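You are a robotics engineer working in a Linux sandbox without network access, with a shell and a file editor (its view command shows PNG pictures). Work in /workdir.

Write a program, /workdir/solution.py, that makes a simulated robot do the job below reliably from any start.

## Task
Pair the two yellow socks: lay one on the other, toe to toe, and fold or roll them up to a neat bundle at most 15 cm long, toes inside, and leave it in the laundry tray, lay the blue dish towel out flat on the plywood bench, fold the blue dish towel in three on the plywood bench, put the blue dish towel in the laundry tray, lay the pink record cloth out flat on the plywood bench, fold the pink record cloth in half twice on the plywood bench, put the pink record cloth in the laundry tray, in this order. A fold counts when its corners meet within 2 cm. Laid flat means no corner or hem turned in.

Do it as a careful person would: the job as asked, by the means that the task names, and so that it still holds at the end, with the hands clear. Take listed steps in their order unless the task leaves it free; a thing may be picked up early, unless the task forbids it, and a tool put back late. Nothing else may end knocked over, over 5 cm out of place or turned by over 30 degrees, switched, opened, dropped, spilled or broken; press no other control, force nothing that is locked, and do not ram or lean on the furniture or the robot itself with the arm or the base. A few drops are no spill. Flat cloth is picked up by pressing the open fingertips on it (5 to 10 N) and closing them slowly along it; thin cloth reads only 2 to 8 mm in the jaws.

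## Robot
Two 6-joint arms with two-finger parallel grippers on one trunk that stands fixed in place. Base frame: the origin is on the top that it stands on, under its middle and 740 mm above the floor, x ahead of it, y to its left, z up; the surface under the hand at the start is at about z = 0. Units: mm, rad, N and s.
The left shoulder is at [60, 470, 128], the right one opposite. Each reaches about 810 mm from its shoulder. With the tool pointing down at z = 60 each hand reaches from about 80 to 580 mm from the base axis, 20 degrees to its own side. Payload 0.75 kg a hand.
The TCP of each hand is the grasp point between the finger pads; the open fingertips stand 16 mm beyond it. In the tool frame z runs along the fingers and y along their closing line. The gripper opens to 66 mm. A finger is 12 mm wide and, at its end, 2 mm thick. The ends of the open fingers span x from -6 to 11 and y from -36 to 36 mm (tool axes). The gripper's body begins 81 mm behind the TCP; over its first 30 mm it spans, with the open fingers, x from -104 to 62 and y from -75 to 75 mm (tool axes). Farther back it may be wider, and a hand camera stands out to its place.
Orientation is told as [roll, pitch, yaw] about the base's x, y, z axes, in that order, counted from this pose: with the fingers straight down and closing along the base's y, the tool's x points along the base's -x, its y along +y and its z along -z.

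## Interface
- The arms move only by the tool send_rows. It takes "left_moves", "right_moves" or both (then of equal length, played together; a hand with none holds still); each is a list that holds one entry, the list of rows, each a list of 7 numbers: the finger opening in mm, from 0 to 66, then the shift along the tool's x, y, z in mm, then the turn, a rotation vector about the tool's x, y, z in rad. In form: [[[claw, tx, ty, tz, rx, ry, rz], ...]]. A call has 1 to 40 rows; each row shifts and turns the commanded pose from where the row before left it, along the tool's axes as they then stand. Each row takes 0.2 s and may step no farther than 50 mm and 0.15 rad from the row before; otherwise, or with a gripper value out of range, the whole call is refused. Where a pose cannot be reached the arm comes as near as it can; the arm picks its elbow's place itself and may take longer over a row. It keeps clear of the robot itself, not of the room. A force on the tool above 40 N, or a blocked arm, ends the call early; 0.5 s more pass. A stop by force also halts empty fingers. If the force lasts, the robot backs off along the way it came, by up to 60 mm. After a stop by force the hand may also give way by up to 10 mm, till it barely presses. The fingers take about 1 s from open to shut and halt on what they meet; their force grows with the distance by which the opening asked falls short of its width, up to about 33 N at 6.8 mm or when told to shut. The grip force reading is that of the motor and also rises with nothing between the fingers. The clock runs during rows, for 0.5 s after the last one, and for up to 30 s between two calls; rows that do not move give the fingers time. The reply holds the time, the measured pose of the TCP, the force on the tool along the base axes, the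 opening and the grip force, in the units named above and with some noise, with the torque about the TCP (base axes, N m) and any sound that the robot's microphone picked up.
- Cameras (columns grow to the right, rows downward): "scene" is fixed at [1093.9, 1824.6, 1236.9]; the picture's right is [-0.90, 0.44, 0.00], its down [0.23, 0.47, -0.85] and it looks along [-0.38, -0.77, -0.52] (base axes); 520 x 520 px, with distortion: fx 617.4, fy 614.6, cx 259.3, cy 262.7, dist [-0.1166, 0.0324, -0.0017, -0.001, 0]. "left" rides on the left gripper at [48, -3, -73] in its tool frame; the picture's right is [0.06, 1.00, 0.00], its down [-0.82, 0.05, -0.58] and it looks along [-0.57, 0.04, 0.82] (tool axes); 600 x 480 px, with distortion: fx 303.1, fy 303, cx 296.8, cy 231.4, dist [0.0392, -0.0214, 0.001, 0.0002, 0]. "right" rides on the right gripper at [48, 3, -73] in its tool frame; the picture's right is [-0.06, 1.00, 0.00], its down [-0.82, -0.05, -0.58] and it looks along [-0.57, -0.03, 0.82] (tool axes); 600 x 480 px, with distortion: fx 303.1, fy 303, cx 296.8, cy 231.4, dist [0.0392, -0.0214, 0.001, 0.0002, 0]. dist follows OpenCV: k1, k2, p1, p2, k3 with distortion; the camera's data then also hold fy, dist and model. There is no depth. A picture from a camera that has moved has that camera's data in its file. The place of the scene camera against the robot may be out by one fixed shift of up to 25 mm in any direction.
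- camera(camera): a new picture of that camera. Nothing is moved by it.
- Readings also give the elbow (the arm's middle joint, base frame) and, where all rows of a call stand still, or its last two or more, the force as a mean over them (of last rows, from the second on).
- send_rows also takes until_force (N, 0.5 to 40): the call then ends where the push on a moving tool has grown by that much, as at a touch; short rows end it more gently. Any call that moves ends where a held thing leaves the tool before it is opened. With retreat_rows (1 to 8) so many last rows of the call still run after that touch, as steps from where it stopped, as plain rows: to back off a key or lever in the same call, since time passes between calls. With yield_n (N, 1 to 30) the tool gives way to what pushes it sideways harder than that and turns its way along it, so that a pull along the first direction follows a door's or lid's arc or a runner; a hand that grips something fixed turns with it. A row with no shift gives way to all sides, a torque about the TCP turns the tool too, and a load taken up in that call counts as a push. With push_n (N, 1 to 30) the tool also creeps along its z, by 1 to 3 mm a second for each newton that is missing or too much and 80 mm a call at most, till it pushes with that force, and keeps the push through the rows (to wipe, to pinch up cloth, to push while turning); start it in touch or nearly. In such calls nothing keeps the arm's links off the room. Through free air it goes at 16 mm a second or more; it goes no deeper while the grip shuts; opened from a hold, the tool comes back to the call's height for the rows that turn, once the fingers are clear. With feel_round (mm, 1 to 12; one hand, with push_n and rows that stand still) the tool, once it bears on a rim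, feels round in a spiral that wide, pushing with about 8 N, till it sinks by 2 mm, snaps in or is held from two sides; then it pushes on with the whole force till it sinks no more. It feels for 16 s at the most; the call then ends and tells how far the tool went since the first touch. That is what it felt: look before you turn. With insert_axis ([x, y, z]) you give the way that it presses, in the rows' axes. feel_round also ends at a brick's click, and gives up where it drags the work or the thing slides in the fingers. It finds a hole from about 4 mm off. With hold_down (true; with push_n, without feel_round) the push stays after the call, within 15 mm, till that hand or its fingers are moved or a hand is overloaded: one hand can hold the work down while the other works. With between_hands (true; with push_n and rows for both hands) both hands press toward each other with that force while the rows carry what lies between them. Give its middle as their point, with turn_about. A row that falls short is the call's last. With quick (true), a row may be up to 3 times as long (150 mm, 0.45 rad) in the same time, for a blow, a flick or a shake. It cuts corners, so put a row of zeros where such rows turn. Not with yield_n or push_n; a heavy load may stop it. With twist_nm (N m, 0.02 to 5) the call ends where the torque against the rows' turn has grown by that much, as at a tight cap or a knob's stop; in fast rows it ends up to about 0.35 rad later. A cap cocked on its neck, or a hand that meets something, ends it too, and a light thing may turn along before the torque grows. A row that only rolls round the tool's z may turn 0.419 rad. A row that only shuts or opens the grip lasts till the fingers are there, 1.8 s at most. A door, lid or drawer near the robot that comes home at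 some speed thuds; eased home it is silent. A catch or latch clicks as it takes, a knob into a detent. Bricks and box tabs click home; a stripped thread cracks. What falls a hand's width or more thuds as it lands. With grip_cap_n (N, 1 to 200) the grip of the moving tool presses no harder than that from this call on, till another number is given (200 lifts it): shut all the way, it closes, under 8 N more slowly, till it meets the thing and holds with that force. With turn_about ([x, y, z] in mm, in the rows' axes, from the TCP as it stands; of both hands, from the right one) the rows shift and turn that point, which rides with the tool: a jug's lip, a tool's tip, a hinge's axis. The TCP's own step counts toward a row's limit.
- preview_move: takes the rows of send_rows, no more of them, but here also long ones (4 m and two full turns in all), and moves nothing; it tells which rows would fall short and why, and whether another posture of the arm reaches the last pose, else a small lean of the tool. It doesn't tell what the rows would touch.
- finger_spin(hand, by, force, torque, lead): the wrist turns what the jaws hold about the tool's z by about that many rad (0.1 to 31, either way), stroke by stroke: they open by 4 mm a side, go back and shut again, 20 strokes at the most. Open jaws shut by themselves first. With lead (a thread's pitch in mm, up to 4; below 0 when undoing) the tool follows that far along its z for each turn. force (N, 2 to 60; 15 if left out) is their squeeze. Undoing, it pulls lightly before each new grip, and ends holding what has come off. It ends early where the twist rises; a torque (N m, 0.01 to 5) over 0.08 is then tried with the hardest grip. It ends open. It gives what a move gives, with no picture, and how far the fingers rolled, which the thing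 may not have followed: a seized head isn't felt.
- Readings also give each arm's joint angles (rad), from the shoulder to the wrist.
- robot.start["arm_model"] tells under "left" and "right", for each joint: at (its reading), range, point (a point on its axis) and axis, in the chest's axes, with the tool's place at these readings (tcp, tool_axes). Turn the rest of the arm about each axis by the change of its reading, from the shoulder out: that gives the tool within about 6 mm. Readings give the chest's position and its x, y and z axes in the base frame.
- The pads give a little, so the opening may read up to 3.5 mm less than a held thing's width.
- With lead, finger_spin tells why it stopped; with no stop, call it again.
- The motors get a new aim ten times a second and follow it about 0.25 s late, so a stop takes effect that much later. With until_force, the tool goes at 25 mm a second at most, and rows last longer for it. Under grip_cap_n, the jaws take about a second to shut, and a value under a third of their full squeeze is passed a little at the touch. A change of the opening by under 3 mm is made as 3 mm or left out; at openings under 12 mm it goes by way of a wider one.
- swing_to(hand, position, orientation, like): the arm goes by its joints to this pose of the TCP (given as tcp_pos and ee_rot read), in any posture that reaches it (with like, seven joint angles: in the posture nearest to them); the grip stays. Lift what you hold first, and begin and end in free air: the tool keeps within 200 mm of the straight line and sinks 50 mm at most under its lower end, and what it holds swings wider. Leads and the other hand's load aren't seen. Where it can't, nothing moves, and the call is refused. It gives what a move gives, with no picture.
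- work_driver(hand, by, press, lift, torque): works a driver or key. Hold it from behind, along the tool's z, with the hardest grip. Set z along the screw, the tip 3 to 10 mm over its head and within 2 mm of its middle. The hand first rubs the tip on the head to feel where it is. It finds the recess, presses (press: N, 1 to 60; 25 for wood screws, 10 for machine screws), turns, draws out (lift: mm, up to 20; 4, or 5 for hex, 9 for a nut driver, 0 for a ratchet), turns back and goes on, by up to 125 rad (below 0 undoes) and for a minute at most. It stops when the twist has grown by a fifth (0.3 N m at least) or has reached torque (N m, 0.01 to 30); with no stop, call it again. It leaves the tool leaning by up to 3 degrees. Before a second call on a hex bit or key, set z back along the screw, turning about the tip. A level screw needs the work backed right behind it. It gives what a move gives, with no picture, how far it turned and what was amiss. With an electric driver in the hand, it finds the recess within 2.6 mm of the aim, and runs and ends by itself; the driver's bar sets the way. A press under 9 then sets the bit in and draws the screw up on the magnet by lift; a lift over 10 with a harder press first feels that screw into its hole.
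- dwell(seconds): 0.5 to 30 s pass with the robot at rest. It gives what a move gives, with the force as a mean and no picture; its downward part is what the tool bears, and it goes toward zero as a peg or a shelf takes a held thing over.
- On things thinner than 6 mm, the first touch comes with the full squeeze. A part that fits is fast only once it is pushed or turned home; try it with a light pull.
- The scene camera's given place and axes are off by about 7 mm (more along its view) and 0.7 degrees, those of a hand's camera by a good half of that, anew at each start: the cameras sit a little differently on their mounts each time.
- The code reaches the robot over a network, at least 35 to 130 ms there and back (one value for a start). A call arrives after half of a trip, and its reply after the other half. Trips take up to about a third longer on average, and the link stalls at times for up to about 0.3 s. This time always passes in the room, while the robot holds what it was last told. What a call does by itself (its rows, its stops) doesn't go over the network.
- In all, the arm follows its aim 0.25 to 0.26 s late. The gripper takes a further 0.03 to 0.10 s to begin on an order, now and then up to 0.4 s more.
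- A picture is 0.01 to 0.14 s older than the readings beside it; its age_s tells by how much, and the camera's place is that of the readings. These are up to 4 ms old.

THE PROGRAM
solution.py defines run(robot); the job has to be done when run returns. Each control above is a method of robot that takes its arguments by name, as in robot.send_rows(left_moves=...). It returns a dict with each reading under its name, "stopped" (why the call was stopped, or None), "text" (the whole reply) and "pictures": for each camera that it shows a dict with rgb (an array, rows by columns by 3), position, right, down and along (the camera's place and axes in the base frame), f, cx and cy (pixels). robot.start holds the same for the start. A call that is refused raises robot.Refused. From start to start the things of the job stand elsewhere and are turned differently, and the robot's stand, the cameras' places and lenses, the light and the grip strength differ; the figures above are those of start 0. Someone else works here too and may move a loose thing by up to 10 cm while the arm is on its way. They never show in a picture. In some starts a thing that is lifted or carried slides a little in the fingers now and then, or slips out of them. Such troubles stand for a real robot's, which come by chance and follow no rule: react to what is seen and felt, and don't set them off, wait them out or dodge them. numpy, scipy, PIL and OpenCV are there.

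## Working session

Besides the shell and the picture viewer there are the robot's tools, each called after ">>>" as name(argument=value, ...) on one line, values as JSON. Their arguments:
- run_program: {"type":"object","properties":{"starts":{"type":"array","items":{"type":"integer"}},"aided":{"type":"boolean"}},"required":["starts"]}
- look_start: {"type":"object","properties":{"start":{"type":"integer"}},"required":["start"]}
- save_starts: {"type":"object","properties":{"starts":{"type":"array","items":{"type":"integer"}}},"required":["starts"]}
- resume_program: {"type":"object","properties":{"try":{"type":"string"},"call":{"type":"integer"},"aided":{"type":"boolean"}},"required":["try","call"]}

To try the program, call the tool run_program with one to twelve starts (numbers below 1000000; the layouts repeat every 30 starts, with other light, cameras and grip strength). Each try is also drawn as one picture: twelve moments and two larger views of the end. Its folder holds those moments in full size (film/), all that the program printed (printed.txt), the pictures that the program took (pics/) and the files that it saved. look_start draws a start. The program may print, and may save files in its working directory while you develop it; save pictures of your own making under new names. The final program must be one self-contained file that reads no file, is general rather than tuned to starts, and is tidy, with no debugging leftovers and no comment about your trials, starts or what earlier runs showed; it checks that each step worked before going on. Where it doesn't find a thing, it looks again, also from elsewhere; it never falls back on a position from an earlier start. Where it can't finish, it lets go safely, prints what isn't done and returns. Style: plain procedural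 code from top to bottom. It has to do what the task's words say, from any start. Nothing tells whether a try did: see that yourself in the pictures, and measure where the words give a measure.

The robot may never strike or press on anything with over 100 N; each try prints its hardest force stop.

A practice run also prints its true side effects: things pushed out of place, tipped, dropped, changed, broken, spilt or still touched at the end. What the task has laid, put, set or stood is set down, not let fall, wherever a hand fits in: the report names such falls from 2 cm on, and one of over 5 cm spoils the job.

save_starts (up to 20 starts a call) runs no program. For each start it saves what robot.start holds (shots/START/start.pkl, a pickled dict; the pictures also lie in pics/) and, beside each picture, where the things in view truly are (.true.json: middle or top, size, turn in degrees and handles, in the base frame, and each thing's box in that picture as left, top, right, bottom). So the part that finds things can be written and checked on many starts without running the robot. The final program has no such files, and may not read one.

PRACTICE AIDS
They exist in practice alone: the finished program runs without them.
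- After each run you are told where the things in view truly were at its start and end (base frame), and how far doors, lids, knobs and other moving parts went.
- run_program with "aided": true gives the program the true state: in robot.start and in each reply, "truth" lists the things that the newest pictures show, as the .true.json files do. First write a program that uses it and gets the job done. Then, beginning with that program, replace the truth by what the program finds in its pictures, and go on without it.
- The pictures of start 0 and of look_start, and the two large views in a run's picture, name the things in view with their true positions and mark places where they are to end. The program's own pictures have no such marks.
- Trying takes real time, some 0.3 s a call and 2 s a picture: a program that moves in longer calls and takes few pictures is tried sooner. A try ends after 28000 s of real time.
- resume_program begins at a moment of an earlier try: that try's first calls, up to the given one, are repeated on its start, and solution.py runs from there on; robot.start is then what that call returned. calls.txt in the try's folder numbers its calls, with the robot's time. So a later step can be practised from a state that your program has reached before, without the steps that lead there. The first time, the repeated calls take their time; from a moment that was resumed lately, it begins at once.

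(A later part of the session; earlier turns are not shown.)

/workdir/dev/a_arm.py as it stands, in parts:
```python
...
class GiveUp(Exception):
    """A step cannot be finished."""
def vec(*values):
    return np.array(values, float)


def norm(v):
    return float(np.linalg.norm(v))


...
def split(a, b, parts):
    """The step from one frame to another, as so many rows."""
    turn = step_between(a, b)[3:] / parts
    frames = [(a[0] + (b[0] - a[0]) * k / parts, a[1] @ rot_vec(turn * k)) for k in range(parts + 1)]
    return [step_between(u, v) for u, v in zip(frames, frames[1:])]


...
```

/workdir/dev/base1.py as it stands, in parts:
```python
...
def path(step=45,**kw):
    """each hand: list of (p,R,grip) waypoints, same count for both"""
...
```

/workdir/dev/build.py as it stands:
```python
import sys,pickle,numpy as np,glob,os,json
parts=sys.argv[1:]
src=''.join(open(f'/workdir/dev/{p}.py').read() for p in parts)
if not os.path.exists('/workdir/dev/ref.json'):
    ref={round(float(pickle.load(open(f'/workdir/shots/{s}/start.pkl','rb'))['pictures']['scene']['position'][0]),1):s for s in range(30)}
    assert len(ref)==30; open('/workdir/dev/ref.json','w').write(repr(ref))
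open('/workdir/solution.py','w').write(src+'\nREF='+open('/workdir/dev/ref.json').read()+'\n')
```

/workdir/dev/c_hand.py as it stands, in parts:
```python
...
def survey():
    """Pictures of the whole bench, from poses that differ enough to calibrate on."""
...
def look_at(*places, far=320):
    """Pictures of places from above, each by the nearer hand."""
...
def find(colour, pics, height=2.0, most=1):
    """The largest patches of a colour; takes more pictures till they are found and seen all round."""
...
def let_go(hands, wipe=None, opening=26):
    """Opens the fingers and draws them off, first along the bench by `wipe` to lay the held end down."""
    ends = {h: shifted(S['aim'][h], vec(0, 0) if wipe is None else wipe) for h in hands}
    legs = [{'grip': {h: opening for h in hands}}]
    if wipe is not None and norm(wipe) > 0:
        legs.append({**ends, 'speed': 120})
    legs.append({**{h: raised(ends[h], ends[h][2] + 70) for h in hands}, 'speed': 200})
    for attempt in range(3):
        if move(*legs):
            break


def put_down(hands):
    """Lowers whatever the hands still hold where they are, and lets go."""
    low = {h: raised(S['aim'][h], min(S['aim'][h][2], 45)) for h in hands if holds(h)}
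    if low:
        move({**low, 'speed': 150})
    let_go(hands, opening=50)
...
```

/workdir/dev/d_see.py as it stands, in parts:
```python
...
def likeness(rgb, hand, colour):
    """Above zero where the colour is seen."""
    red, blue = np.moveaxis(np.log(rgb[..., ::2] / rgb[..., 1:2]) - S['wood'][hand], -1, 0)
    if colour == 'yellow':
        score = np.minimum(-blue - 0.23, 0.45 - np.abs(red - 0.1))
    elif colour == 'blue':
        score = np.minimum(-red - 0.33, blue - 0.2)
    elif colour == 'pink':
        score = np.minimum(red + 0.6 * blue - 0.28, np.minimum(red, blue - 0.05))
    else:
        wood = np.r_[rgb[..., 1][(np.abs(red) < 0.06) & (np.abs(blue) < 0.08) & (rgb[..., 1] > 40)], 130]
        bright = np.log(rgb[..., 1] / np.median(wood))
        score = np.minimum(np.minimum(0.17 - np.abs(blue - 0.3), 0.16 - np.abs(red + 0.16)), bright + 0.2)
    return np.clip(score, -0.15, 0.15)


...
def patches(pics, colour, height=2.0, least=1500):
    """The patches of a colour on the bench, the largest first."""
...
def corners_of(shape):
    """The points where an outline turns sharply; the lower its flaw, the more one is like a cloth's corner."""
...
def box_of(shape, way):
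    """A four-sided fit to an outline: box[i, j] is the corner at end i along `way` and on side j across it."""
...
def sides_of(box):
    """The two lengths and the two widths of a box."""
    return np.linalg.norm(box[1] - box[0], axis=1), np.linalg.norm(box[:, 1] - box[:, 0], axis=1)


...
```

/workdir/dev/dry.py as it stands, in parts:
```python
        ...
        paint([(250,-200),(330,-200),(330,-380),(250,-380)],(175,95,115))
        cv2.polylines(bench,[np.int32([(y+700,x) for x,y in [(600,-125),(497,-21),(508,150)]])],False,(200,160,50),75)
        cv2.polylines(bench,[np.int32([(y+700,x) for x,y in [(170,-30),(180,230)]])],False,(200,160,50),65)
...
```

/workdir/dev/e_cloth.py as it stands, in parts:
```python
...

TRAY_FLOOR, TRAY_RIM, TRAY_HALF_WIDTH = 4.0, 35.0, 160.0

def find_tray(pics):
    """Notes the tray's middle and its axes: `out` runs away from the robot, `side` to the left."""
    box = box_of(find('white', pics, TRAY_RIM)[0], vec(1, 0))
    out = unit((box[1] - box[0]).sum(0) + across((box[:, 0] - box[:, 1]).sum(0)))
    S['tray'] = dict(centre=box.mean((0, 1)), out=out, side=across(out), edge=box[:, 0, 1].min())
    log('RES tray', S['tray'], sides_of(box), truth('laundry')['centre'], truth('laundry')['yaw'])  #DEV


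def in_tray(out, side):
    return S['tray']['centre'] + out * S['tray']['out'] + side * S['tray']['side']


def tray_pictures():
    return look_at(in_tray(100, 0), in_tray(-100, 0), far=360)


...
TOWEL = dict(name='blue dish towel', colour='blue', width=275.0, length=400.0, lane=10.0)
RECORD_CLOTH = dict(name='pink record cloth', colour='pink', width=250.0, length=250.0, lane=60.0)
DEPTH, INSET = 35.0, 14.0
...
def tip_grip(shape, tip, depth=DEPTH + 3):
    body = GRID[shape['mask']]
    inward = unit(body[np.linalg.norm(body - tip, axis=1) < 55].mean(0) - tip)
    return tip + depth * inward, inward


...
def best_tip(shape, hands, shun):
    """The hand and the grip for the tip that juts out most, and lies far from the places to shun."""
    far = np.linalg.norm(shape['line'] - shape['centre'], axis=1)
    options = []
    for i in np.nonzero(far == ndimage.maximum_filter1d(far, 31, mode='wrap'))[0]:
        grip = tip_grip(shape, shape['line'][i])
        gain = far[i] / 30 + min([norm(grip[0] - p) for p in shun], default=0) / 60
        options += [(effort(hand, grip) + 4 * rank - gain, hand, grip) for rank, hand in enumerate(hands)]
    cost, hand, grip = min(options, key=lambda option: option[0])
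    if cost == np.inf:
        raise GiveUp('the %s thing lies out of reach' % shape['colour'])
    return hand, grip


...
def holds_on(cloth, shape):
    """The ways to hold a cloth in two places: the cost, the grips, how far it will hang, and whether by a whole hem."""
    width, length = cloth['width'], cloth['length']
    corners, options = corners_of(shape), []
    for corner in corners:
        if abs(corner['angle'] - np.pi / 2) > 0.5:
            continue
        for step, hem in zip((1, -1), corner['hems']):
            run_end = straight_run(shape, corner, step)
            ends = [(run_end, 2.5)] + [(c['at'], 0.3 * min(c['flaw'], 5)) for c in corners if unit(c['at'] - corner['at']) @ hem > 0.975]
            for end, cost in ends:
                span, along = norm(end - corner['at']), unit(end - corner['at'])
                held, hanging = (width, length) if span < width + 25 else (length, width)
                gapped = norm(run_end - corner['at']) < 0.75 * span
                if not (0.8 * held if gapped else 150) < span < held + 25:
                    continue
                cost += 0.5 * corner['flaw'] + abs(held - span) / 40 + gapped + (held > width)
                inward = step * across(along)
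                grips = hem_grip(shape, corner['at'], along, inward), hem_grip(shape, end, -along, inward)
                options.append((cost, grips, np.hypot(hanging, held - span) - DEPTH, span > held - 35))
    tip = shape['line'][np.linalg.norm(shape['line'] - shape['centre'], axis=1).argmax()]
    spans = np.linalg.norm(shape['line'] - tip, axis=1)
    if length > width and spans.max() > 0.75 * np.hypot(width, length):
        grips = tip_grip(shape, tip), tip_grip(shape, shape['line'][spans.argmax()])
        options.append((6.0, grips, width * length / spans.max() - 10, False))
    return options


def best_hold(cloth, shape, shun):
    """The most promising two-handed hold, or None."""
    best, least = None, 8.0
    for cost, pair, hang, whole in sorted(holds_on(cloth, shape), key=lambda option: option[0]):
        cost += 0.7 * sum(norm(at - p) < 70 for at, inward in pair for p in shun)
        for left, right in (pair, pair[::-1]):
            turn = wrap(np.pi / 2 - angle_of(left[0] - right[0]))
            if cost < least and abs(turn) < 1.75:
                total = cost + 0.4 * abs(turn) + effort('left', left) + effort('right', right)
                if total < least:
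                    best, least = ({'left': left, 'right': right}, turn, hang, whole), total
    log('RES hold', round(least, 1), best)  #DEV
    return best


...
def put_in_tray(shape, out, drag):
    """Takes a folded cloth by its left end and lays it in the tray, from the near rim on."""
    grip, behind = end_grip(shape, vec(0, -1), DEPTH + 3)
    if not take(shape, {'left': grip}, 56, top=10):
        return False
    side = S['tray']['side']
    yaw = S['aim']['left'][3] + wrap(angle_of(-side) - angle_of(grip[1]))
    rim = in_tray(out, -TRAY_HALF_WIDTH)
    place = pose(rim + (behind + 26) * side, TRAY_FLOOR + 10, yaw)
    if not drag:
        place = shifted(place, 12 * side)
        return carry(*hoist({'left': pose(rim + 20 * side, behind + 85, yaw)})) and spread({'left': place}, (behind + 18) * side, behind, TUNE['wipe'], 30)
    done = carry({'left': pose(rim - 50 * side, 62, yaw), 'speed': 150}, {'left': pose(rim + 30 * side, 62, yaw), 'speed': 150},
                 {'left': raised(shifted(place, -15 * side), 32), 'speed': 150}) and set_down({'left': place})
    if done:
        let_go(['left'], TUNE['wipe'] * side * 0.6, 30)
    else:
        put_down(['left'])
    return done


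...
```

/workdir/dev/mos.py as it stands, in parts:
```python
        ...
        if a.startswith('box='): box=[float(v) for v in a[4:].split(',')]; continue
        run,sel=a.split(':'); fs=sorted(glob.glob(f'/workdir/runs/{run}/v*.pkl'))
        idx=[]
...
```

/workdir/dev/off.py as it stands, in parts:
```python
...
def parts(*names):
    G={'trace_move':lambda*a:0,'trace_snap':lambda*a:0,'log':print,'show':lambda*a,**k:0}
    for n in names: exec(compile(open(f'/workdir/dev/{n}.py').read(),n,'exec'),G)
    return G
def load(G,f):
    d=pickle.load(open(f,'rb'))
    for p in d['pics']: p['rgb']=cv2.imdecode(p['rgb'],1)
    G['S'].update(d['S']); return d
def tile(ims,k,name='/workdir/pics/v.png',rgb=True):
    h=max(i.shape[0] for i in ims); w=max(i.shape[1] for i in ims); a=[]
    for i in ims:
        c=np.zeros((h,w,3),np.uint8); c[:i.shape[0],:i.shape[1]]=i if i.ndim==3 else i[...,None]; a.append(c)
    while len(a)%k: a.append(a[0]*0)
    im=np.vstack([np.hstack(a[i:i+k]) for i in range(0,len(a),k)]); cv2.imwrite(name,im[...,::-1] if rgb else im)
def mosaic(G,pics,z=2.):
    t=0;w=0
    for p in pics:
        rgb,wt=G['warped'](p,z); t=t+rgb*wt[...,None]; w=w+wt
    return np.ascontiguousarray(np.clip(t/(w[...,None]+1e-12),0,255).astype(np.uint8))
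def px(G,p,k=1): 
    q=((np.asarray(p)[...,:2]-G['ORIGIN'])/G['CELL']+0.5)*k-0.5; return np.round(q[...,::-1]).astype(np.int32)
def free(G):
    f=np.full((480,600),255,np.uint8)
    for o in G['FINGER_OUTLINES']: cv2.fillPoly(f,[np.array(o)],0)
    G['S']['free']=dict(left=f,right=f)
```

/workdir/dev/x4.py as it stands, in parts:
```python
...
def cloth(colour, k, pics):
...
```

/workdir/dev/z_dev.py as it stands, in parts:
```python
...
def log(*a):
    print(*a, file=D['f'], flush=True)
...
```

View /workdir/pics/v.png

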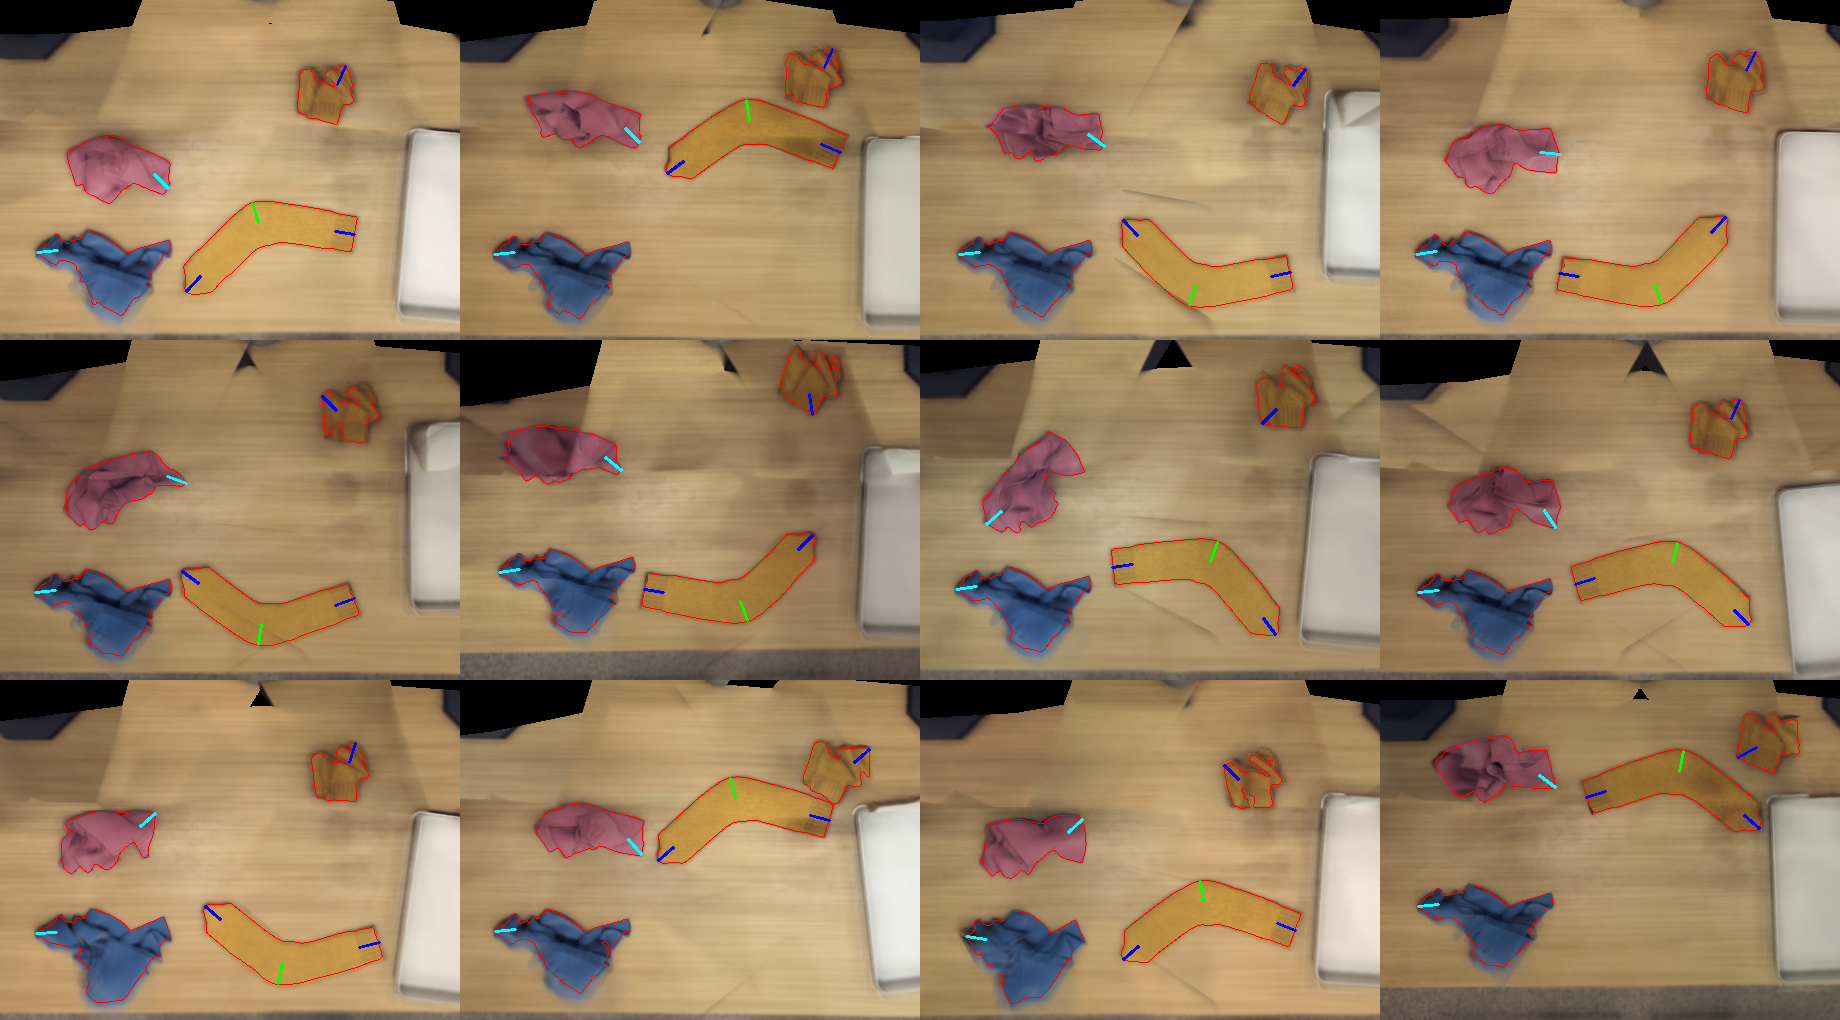

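```bash
cd /workdir/dev; python3 - <<'E'
s=open('e_cloth.py').read()
s=s.replace('''    box = box_of(find('white', pics, TRAY_RIM)[0], vec(1, 0))
    out =''','''    for attempt in range(3):
        boxes = [box_of(shape, vec(1, 0)) for shape in patches(pics, 'white', TRAY_RIM, 70000)]
        box = next((b for b in boxes if np.abs(np.mean(sides_of(b), 1) - TRAY_SIZE).max() < 25), None)
        if box is not None:
            break
        log('RES tray doubt', [sides_of(b) for b in boxes])  #DEV
        pics = survey() + look_at(*(vec(x, 440) for x in (340, 540)))
    else:
        raise GiveUp('the laundry tray is not to be seen')
    out =''')
s=s.replace("TRAY_FLOOR, TRAY_RIM, TRAY_HALF_WIDTH = 4.0, 35.0, 160.0","TRAY_SIZE, TRAY_FLOOR, TRAY_RIM = vec(350, 320), 4.0, 35.0").replace("-TRAY_HALF_WIDTH","-TRAY_SIZE[1] / 2")
s=s.replace('''    options = []
    for i in np.nonzero(far == ndimage.maximum_filter1d(far, 31, mode='wrap'))[0]:
        grip = tip_grip(shape, shape['line'][i])
        gain = far[i] / 30 + min([norm(grip[0] - p) for p in shun], default=0) / 60
''','''    corners, options = corners_of(shape), []
    for i in np.nonzero(far == ndimage.maximum_filter1d(far, 31, mode='wrap'))[0]:
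        grip = tip_grip(shape, shape['line'][i])
        flaw = min([c['flaw'] for c in corners if norm(c['at'] - shape['line'][i]) < 15] + [8])
        gain = far[i] / 30 - flaw / 4 + min([norm(grip[0] - p) for p in shun], default=0) / 60
''')
s=s.replace("    return look_at(in_tray(100, 0), in_tray(-100, 0), far=360)","    return look_at(in_tray(110, 0), in_tray(-110, 0), far=360)")
open('e_cloth.py','w').write(s)
E
cat > t2.py <<'E'
"""t2.py colour RUN:sel ...: draws the hold that would be chosen"""
import sys; sys.path.insert(0,'/workdir/dev')
from off import *
np.set_printoptions(precision=1,suppress=True)
G=parts('a_arm','b_cam','d_see','c_hand','e_cloth','f_sock'); free(G); G['keep']=lambda*a:0; G['log']=lambda*a:0
col=sys.argv[1]; cloth=G['TOWEL' if col=='blue' else 'RECORD_CLOTH']; ims=[]
for a in sys.argv[2:]:
    run,sel=a.split(':'); fs=sorted(glob.glob(f'/workdir/runs/{run}/v*.pkl'))
    for i in sel.split(','):
        d=load(G,fs[int(i)-1]); m=mosaic(G,d['pics']); x=G['patches'](d['pics'],col)[0]
        cv2.polylines(m,[px(G,x['line'])],True,(255,255,255),1)
        for c in G['corners_of'](x): cv2.putText(m,f"{c['flaw']:.1f}",px(G,c['at']).tolist(),0,0.35,(0,0,0),1)
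        h=G['best_hold'](cloth,x,[])
        if h:
            for k,(at,n) in h[0].items(): cv2.line(m,px(G,at).tolist(),px(G,at-35*n).tolist(),(0,255,0) if k=='left' else (255,0,0),2)
        m=np.ascontiguousarray(m[60:360,130:440]); cv2.putText(m,f"{run[4:]} {i} {x['area']/cloth['width']/cloth['length']:.2f} {min([o[0] for o in G['holds_on'](cloth,x)],default=0):.1f} {G['lies_flat'](cloth,x)}",(3,14),0,0.45,(0,255,0),1); ims.append(m)
tile(ims,6)
E
python3 t2.py blue 010_start6:1,3,5,7,9,11,13,15 010_start0:3,5,7,9,11 010_start3:3,5,7,9,11 010_start9:3,5,7
```

```text
Traceback (most recent call last):
  File "/workdir/dev/t2.py", line 10, in <module>
    d=load(G,fs[int(i)-1]); m=mosaic(G,d['pics']); x=G['patches'](d['pics'],col)[0]
             ~~^^^^^^^^^^
IndexError: list index out of range
```

View /workdir/pics/v.png

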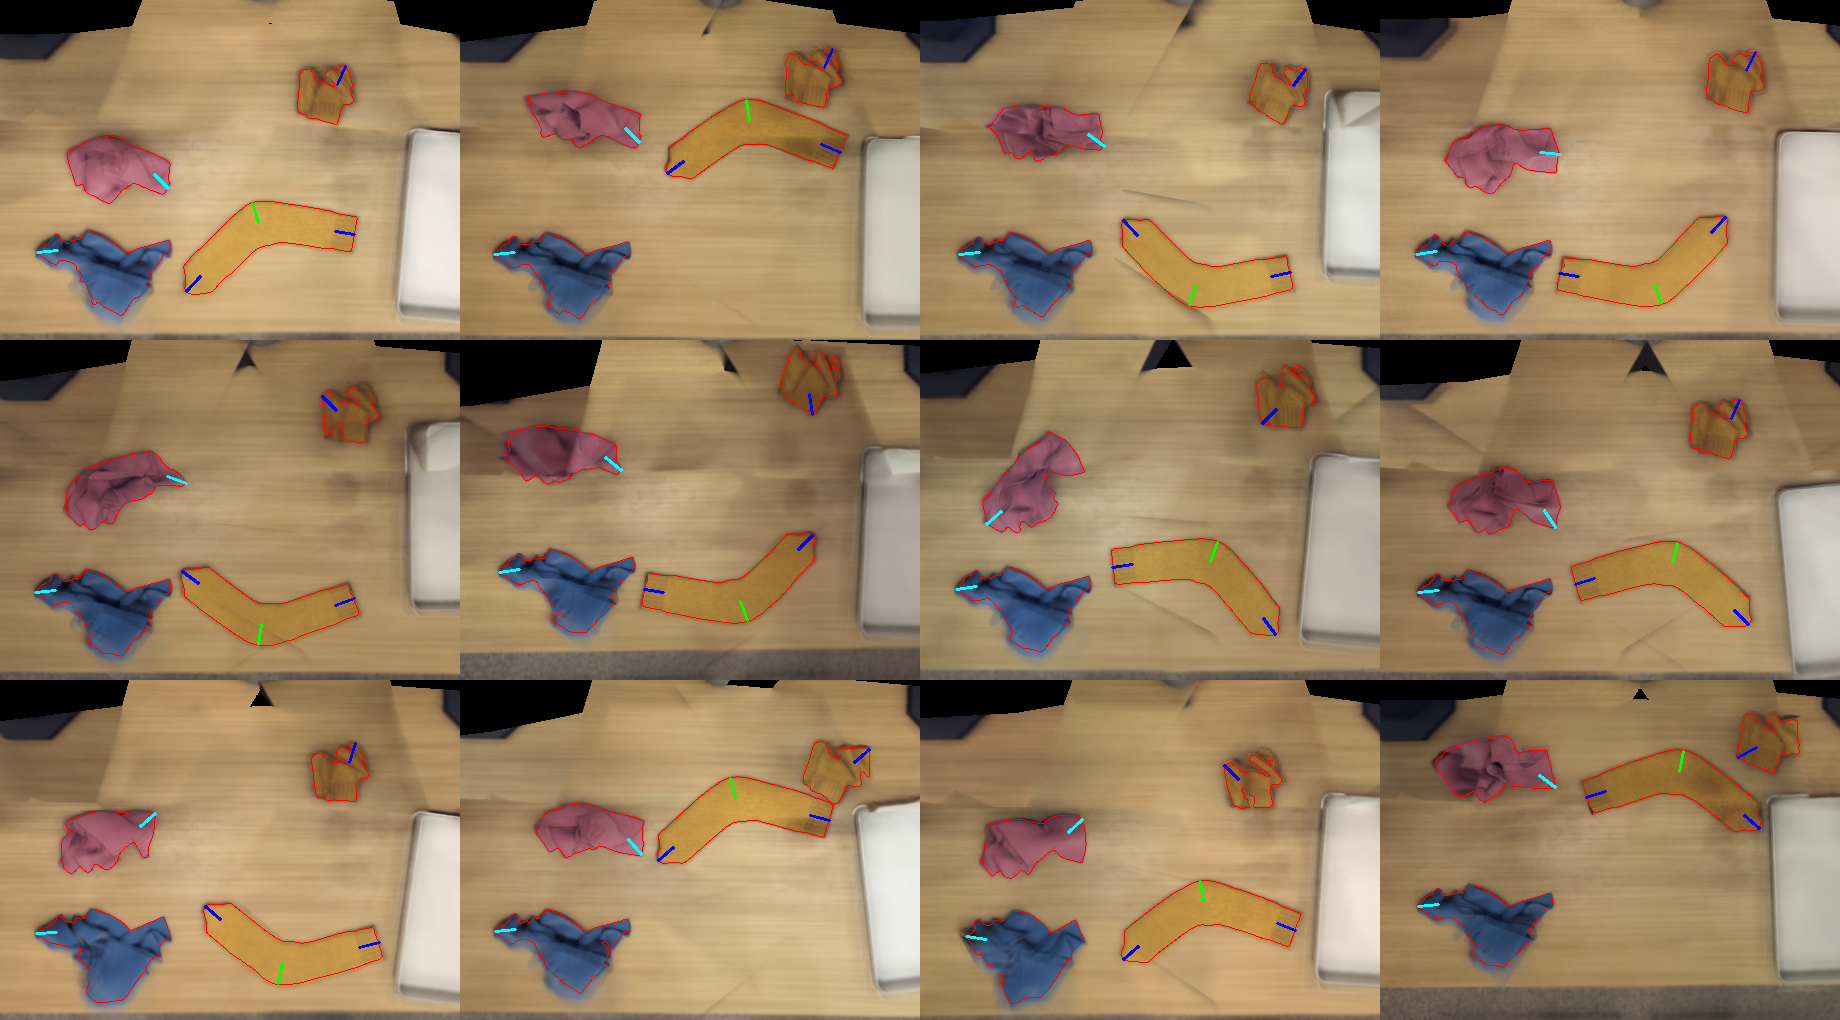

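```bash
cd /workdir/dev; sed -i 's/^        d=load(G,fs/        if int(i)>len(fs): continue\n        d=load(G,fs/' t2.py; python3 t2.py blue 010_start6:1,3,5,7,9,11,13,15 010_start0:3,5,7,9,11 010_start3:3,5,7,9,11 010_start9:3,5,7 && python3 -c "
import cv2; a=cv2.imread('/workdir/pics/v.png'); cv2.imwrite('/workdir/pics/v.png',cv2.resize(a,None,fx=0.8,fy=0.8,interpolation=cv2.INTER_AREA))"
```

```text
(no output)
```

View /workdir/pics/v.png

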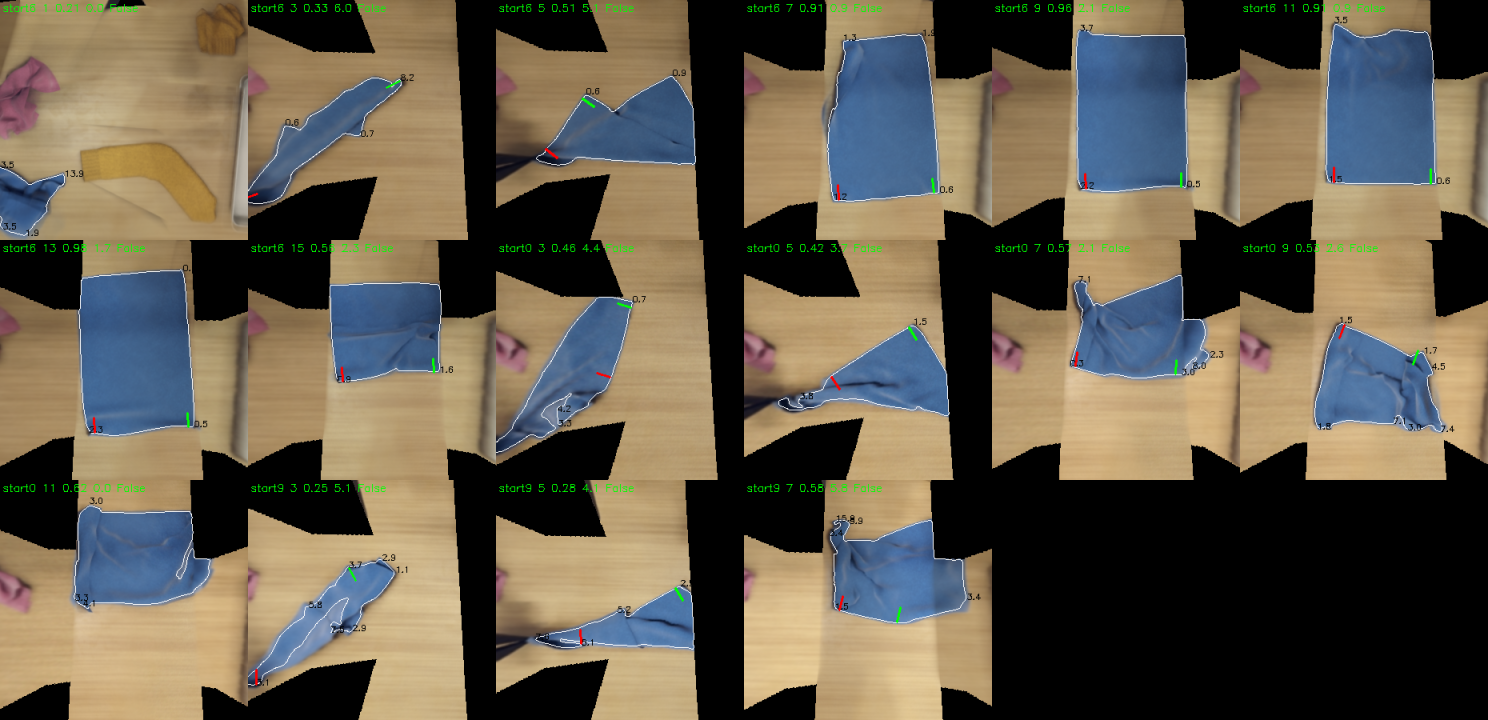

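```bash
cd /workdir/dev; cat > t3.py <<'E'
import sys; sys.path.insert(0,'/workdir/dev')
from off import *
from scipy import ndimage
np.set_printoptions(precision=2,suppress=True)
G=parts('a_arm','b_cam','d_see'); free(G)
for run,i,col in [('010_start9',3,'blue'),('010_start0',3,'blue'),('010_start0',11,'blue'),('010_start6',7,'blue'),('010_start4',3,'pink'),('010_start1',5,'pink'),('010_start5',3,'yellow'),('010_start10',1,'yellow')]+[(f'010_start{s}',1,'white') for s in range(12)]:
    d=load(G,sorted(glob.glob(f'/workdir/runs/{run}/v*.pkl'))[i-1]); x=G['patches'](d['pics'],col,2. if col!='white' else 35.)[0]
    m=ndimage.binary_erosion(ndimage.binary_closing(x['mask'],iterations=12),iterations=3); out=ndimage.binary_dilation(x['mask'],iterations=20)&~ndimage.binary_dilation(m,iterations=8)
    A=[];B=[]
    for p in d['pics']:
        rgb,w=G['warped'](p,2. if col!='white' else 35.); c=np.log(rgb[...,::2]/rgb[...,1:2])-G['S']['wood'][p['hand']]; ok=(w>w.max()*0.05)&(rgb.max(-1)>62)
        A.append(c[m&ok]);B.append(c[out&ok])
    A=np.concatenate(A);B=np.concatenate(B); print(run,i,col,'red',np.percentile(A[:,0],[1,5,50,95,99]),'blue',np.percentile(A[:,1],[1,5,50,95,99]),'| out',np.percentile(B[:,0],[2,98]),np.percentile(B[:,1],[2,98]))
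E
python3 t3.py
```

```text
010_start9 3 blue red [-0.58 -0.56 -0.46 -0.28 -0.26] blue [0.47 0.49 0.59 0.66 0.8 ] | out [-0.29  0.05] [-0.04  0.5 ]
010_start0 3 blue red [-0.61 -0.6  -0.53 -0.42 -0.37] blue [0.56 0.6  0.65 0.7  0.72] | out [-0.03  0.03] [-0.03  0.07]
010_start0 11 blue red [-0.62 -0.6  -0.54 -0.4  -0.31] blue [0.52 0.58 0.66 0.73 0.76] | out [-0.06  0.03] [-0.09  0.14]
010_start6 7 blue red [-0.62 -0.61 -0.56 -0.49 -0.42] blue [0.56 0.6  0.66 0.73 0.75] | out [-0.18  0.02] [-0.09  0.39]
010_start4 3 pink red [0.22 0.26 0.32 0.4  0.67] blue [0.36 0.44 0.47 0.52 0.7 ] | out [-0.01  0.03] [-0.07 -0.01]
010_start1 5 pink red [0.14 0.19 0.25 0.35 0.38] blue [0.4  0.41 0.44 0.48 0.49] | out [-0.02  0.02] [-0.04  0.02]
010_start5 3 yellow red [0.07 0.08 0.09 0.1  0.12] blue [-0.45 -0.44 -0.4  -0.34 -0.3 ] | out [-0.02  0.02] [-0.06  0.05]
010_start10 1 yellow red [0.07 0.07 0.08 0.09 0.1 ] blue [-0.46 -0.44 -0.4  -0.34 -0.29] | out [-0.04  0.02] [-0.05  0.1 ]
010_start0 1 white red [-0.16 -0.16 -0.15 -0.13 -0.12] blue [0.22 0.23 0.28 0.29 0.29] | out [-0.06  0.04] [-0.02  0.23]
010_start1 1 white red [-0.17 -0.17 -0.16 -0.13 -0.12] blue [0.23 0.25 0.3  0.3  0.31] | out [-0.08  0.04] [-0.03  0.26]
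010_start2 1 white red [-0.16 -0.15 -0.15 -0.13 -0.12] blue [0.21 0.22 0.27 0.28 0.28] | out [-0.08  0.06] [-0.03  0.22]
010_start3 1 white red [-0.16 -0.15 -0.15 -0.12 -0.11] blue [0.22 0.23 0.27 0.28 0.28] | out [-0.06  0.05] [-0.05  0.2 ]
010_start4 1 white red [-0.18 -0.17 -0.16 -0.13 -0.12] blue [0.23 0.25 0.28 0.3  0.3 ] | out [-0.09  0.05] [-0.03  0.27]
010_start5 1 white red [-0.17 -0.17 -0.17 -0.14 -0.13] blue [0.24 0.25 0.28 0.29 0.29] | out [-0.09  0.05] [-0.03  0.28]
010_start6 1 white red [-0.16 -0.16 -0.15 -0.13 -0.13] blue [0.23 0.24 0.28 0.29 0.29] | out [-0.04  0.05] [-0.06  0.11]
010_start7 1 white red [-0.17 -0.17 -0.16 -0.13 -0.12] blue [0.22 0.24 0.28 0.29 0.29] | out [-0.08  0.04] [-0.04  0.23]
010_start8 1 white red [-0.16 -0.16 -0.15 -0.13 -0.12] blue [0.22 0.23 0.27 0.28 0.28] | out [-0.07  0.06] [-0.13  0.23]
010_start9 1 white red [-0.15 -0.14 -0.14 -0.11 -0.1 ] blue [0.21 0.22 0.26 0.27 0.27] | out [-0.04  0.03] [-0.03  0.21]
010_start10 1 white red [-0.17 -0.17 -0.16 -0.13 -0.12] blue [0.23 0.24 0.29 0.3  0.3 ] | out [-0.06  0.07] [-0.15  0.25]
010_start11 1 white red [-0.17 -0.16 -0.16 -0.14 -0.13] blue [0.24 0.25 0.29 0.3  0.3 ] | out [-0.08  0.13] [-0.4   0.27]
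```

```bash
cd /workdir; sed -i 's/score = np.minimum(-red - 0.33, blue - 0.2)/score = np.minimum(-red - 0.15, blue - 0.39)/' dev/d_see.py; python3 dev/build.py a_arm b_cam d_see c_hand e_cloth f_sock z_dev x_common x5; for a in "0 blue" "1 pink" "2 sock" "5 sock"; do echo == $a; timeout 100 python3 dev/dry.py $a; grep -v '^\[' /tmp/dry/log.txt | grep -v drift| cut -c1-200 | tail -3; done
```

```text
== 0 blue
RES tray {'centre': array([445., 440.]), 'out': array([1., 0.]), 'side': array([-0.,  1.]), 'edge': np.float64(291.99999998405576)} (array([334., 334.]), array([296., 296.])) [488.0, 440.0, 18.0] 85.0
RES pinch 56 dt=3.1 {'left': 'err=[-2.  2.] z=-16 F=10 -> 2/20 off=[ 0. -0.]'}
RES in tray sides [[392.0, 392.0], [269.0, 265.0]] box [[162.0, -122.0], [162.0, 147.0], [554.0, -122.0], [554.0, 143.0]] off [[-4, -325], [-44, -214], [-36, -58], [-10, -193]] view 0 t 108.2 [[550, -
== 1 pink
RES tray {'centre': array([445., 440.]), 'out': array([1., 0.]), 'side': array([-0.,  1.]), 'edge': np.float64(291.99999998405576)} (array([334., 334.]), array([296., 296.])) [484.0, 447.0, 18.0] 89.0
RES pinch 56 dt=3.1 {'left': 'err=[-2.  2.] z=-16 F=10 -> 2/20 off=[ 0. -0.]'}
RES in tray sides [[243.0, 247.0], [246.0, 246.0]] box [[193.0, -60.0], [189.0, 186.0], [436.0, -60.0], [436.0, 186.0]] off [[120, -293], [97, -231], [113, -95], [105, -221]] view 0 t 99.2 [[313, -353
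== 2 sock
crashed, see log
    raise GiveUp('the %s hand cannot reach %s' % (hand, np.round(xy)))
<run_path>.GiveUp: the left hand cannot reach [ 578. -121.]

== 5 sock
crashed, see log
    raise GiveUp('the %s hand cannot reach %s' % (hand, np.round(p[:3])))
<run_path>.GiveUp: the left hand cannot reach [ 584. -127.   30.]
```

```bash
cd /workdir; sed -i 's/(600,-125),(497,-21),(508,150)/(420,-165),(330,-51),(400,120)/' dev/dry.py; for a in "2 sock" "5 sock"; do echo == $a; timeout 100 python3 dev/dry.py $a; grep -v '^\[' /tmp/dry/log.txt | grep -v drift| cut -c1-200 | tail -4; done
```

```text
== 2 sock
RES in tray sides [[701.0, 415.0], [104.0, 185.0]] box [[353.0, 396.0], [344.0, 292.0], [391.0, -305.0], [397.0, -120.0]] off [[80, 5], [255, 130], [277, -60], [203, -75]] view 0 t 238.1 [[477, -115, 
RES pinch 66 dt=3.1 {'left': 'err=[-1.  3.] z=-12 F=10 -> 2/20 off=[-0. -0.]'}
RES flip {'left': array([  0.,  -0., -10.])}
RES bundle sides [[654.0, 344.0], [122.0, 191.0]] box [[354.0, 403.0], [343.0, 282.0], [385.0, -250.0], [392.0, -59.0]] off [[85, -56], [260, 69], [278, -50], [204, -65]] view 0 t 261.2 [[477, -115, 6
== 5 sock
RES flip {'left': array([  0.,   0., -10.])}
RES bench bundle sides [[680.0, 328.0], [158.0, 198.0]] box [[360.0, 413.0], [345.0, 256.0], [392.0, -266.0], [399.0, -68.0]] off [[82, -78], [203, 122], [173, -100], [99, -86]] view 0 t 96.5 [[427, 1
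RES pinch 66 dt=3.1 {'left': 'err=[-2.  2.] z=-16 F=10 -> 2/20 off=[0. 0.]'}
RES in tray sides [[649.0, 422.0], [75.0, 154.0]] box [[350.0, 367.0], [344.0, 292.0], [392.0, -281.0], [396.0, -127.0]] off [[83, -114], [206, 181], [176, -41], [102, -27]] view 0 t 124.5 [[427, 178,
```

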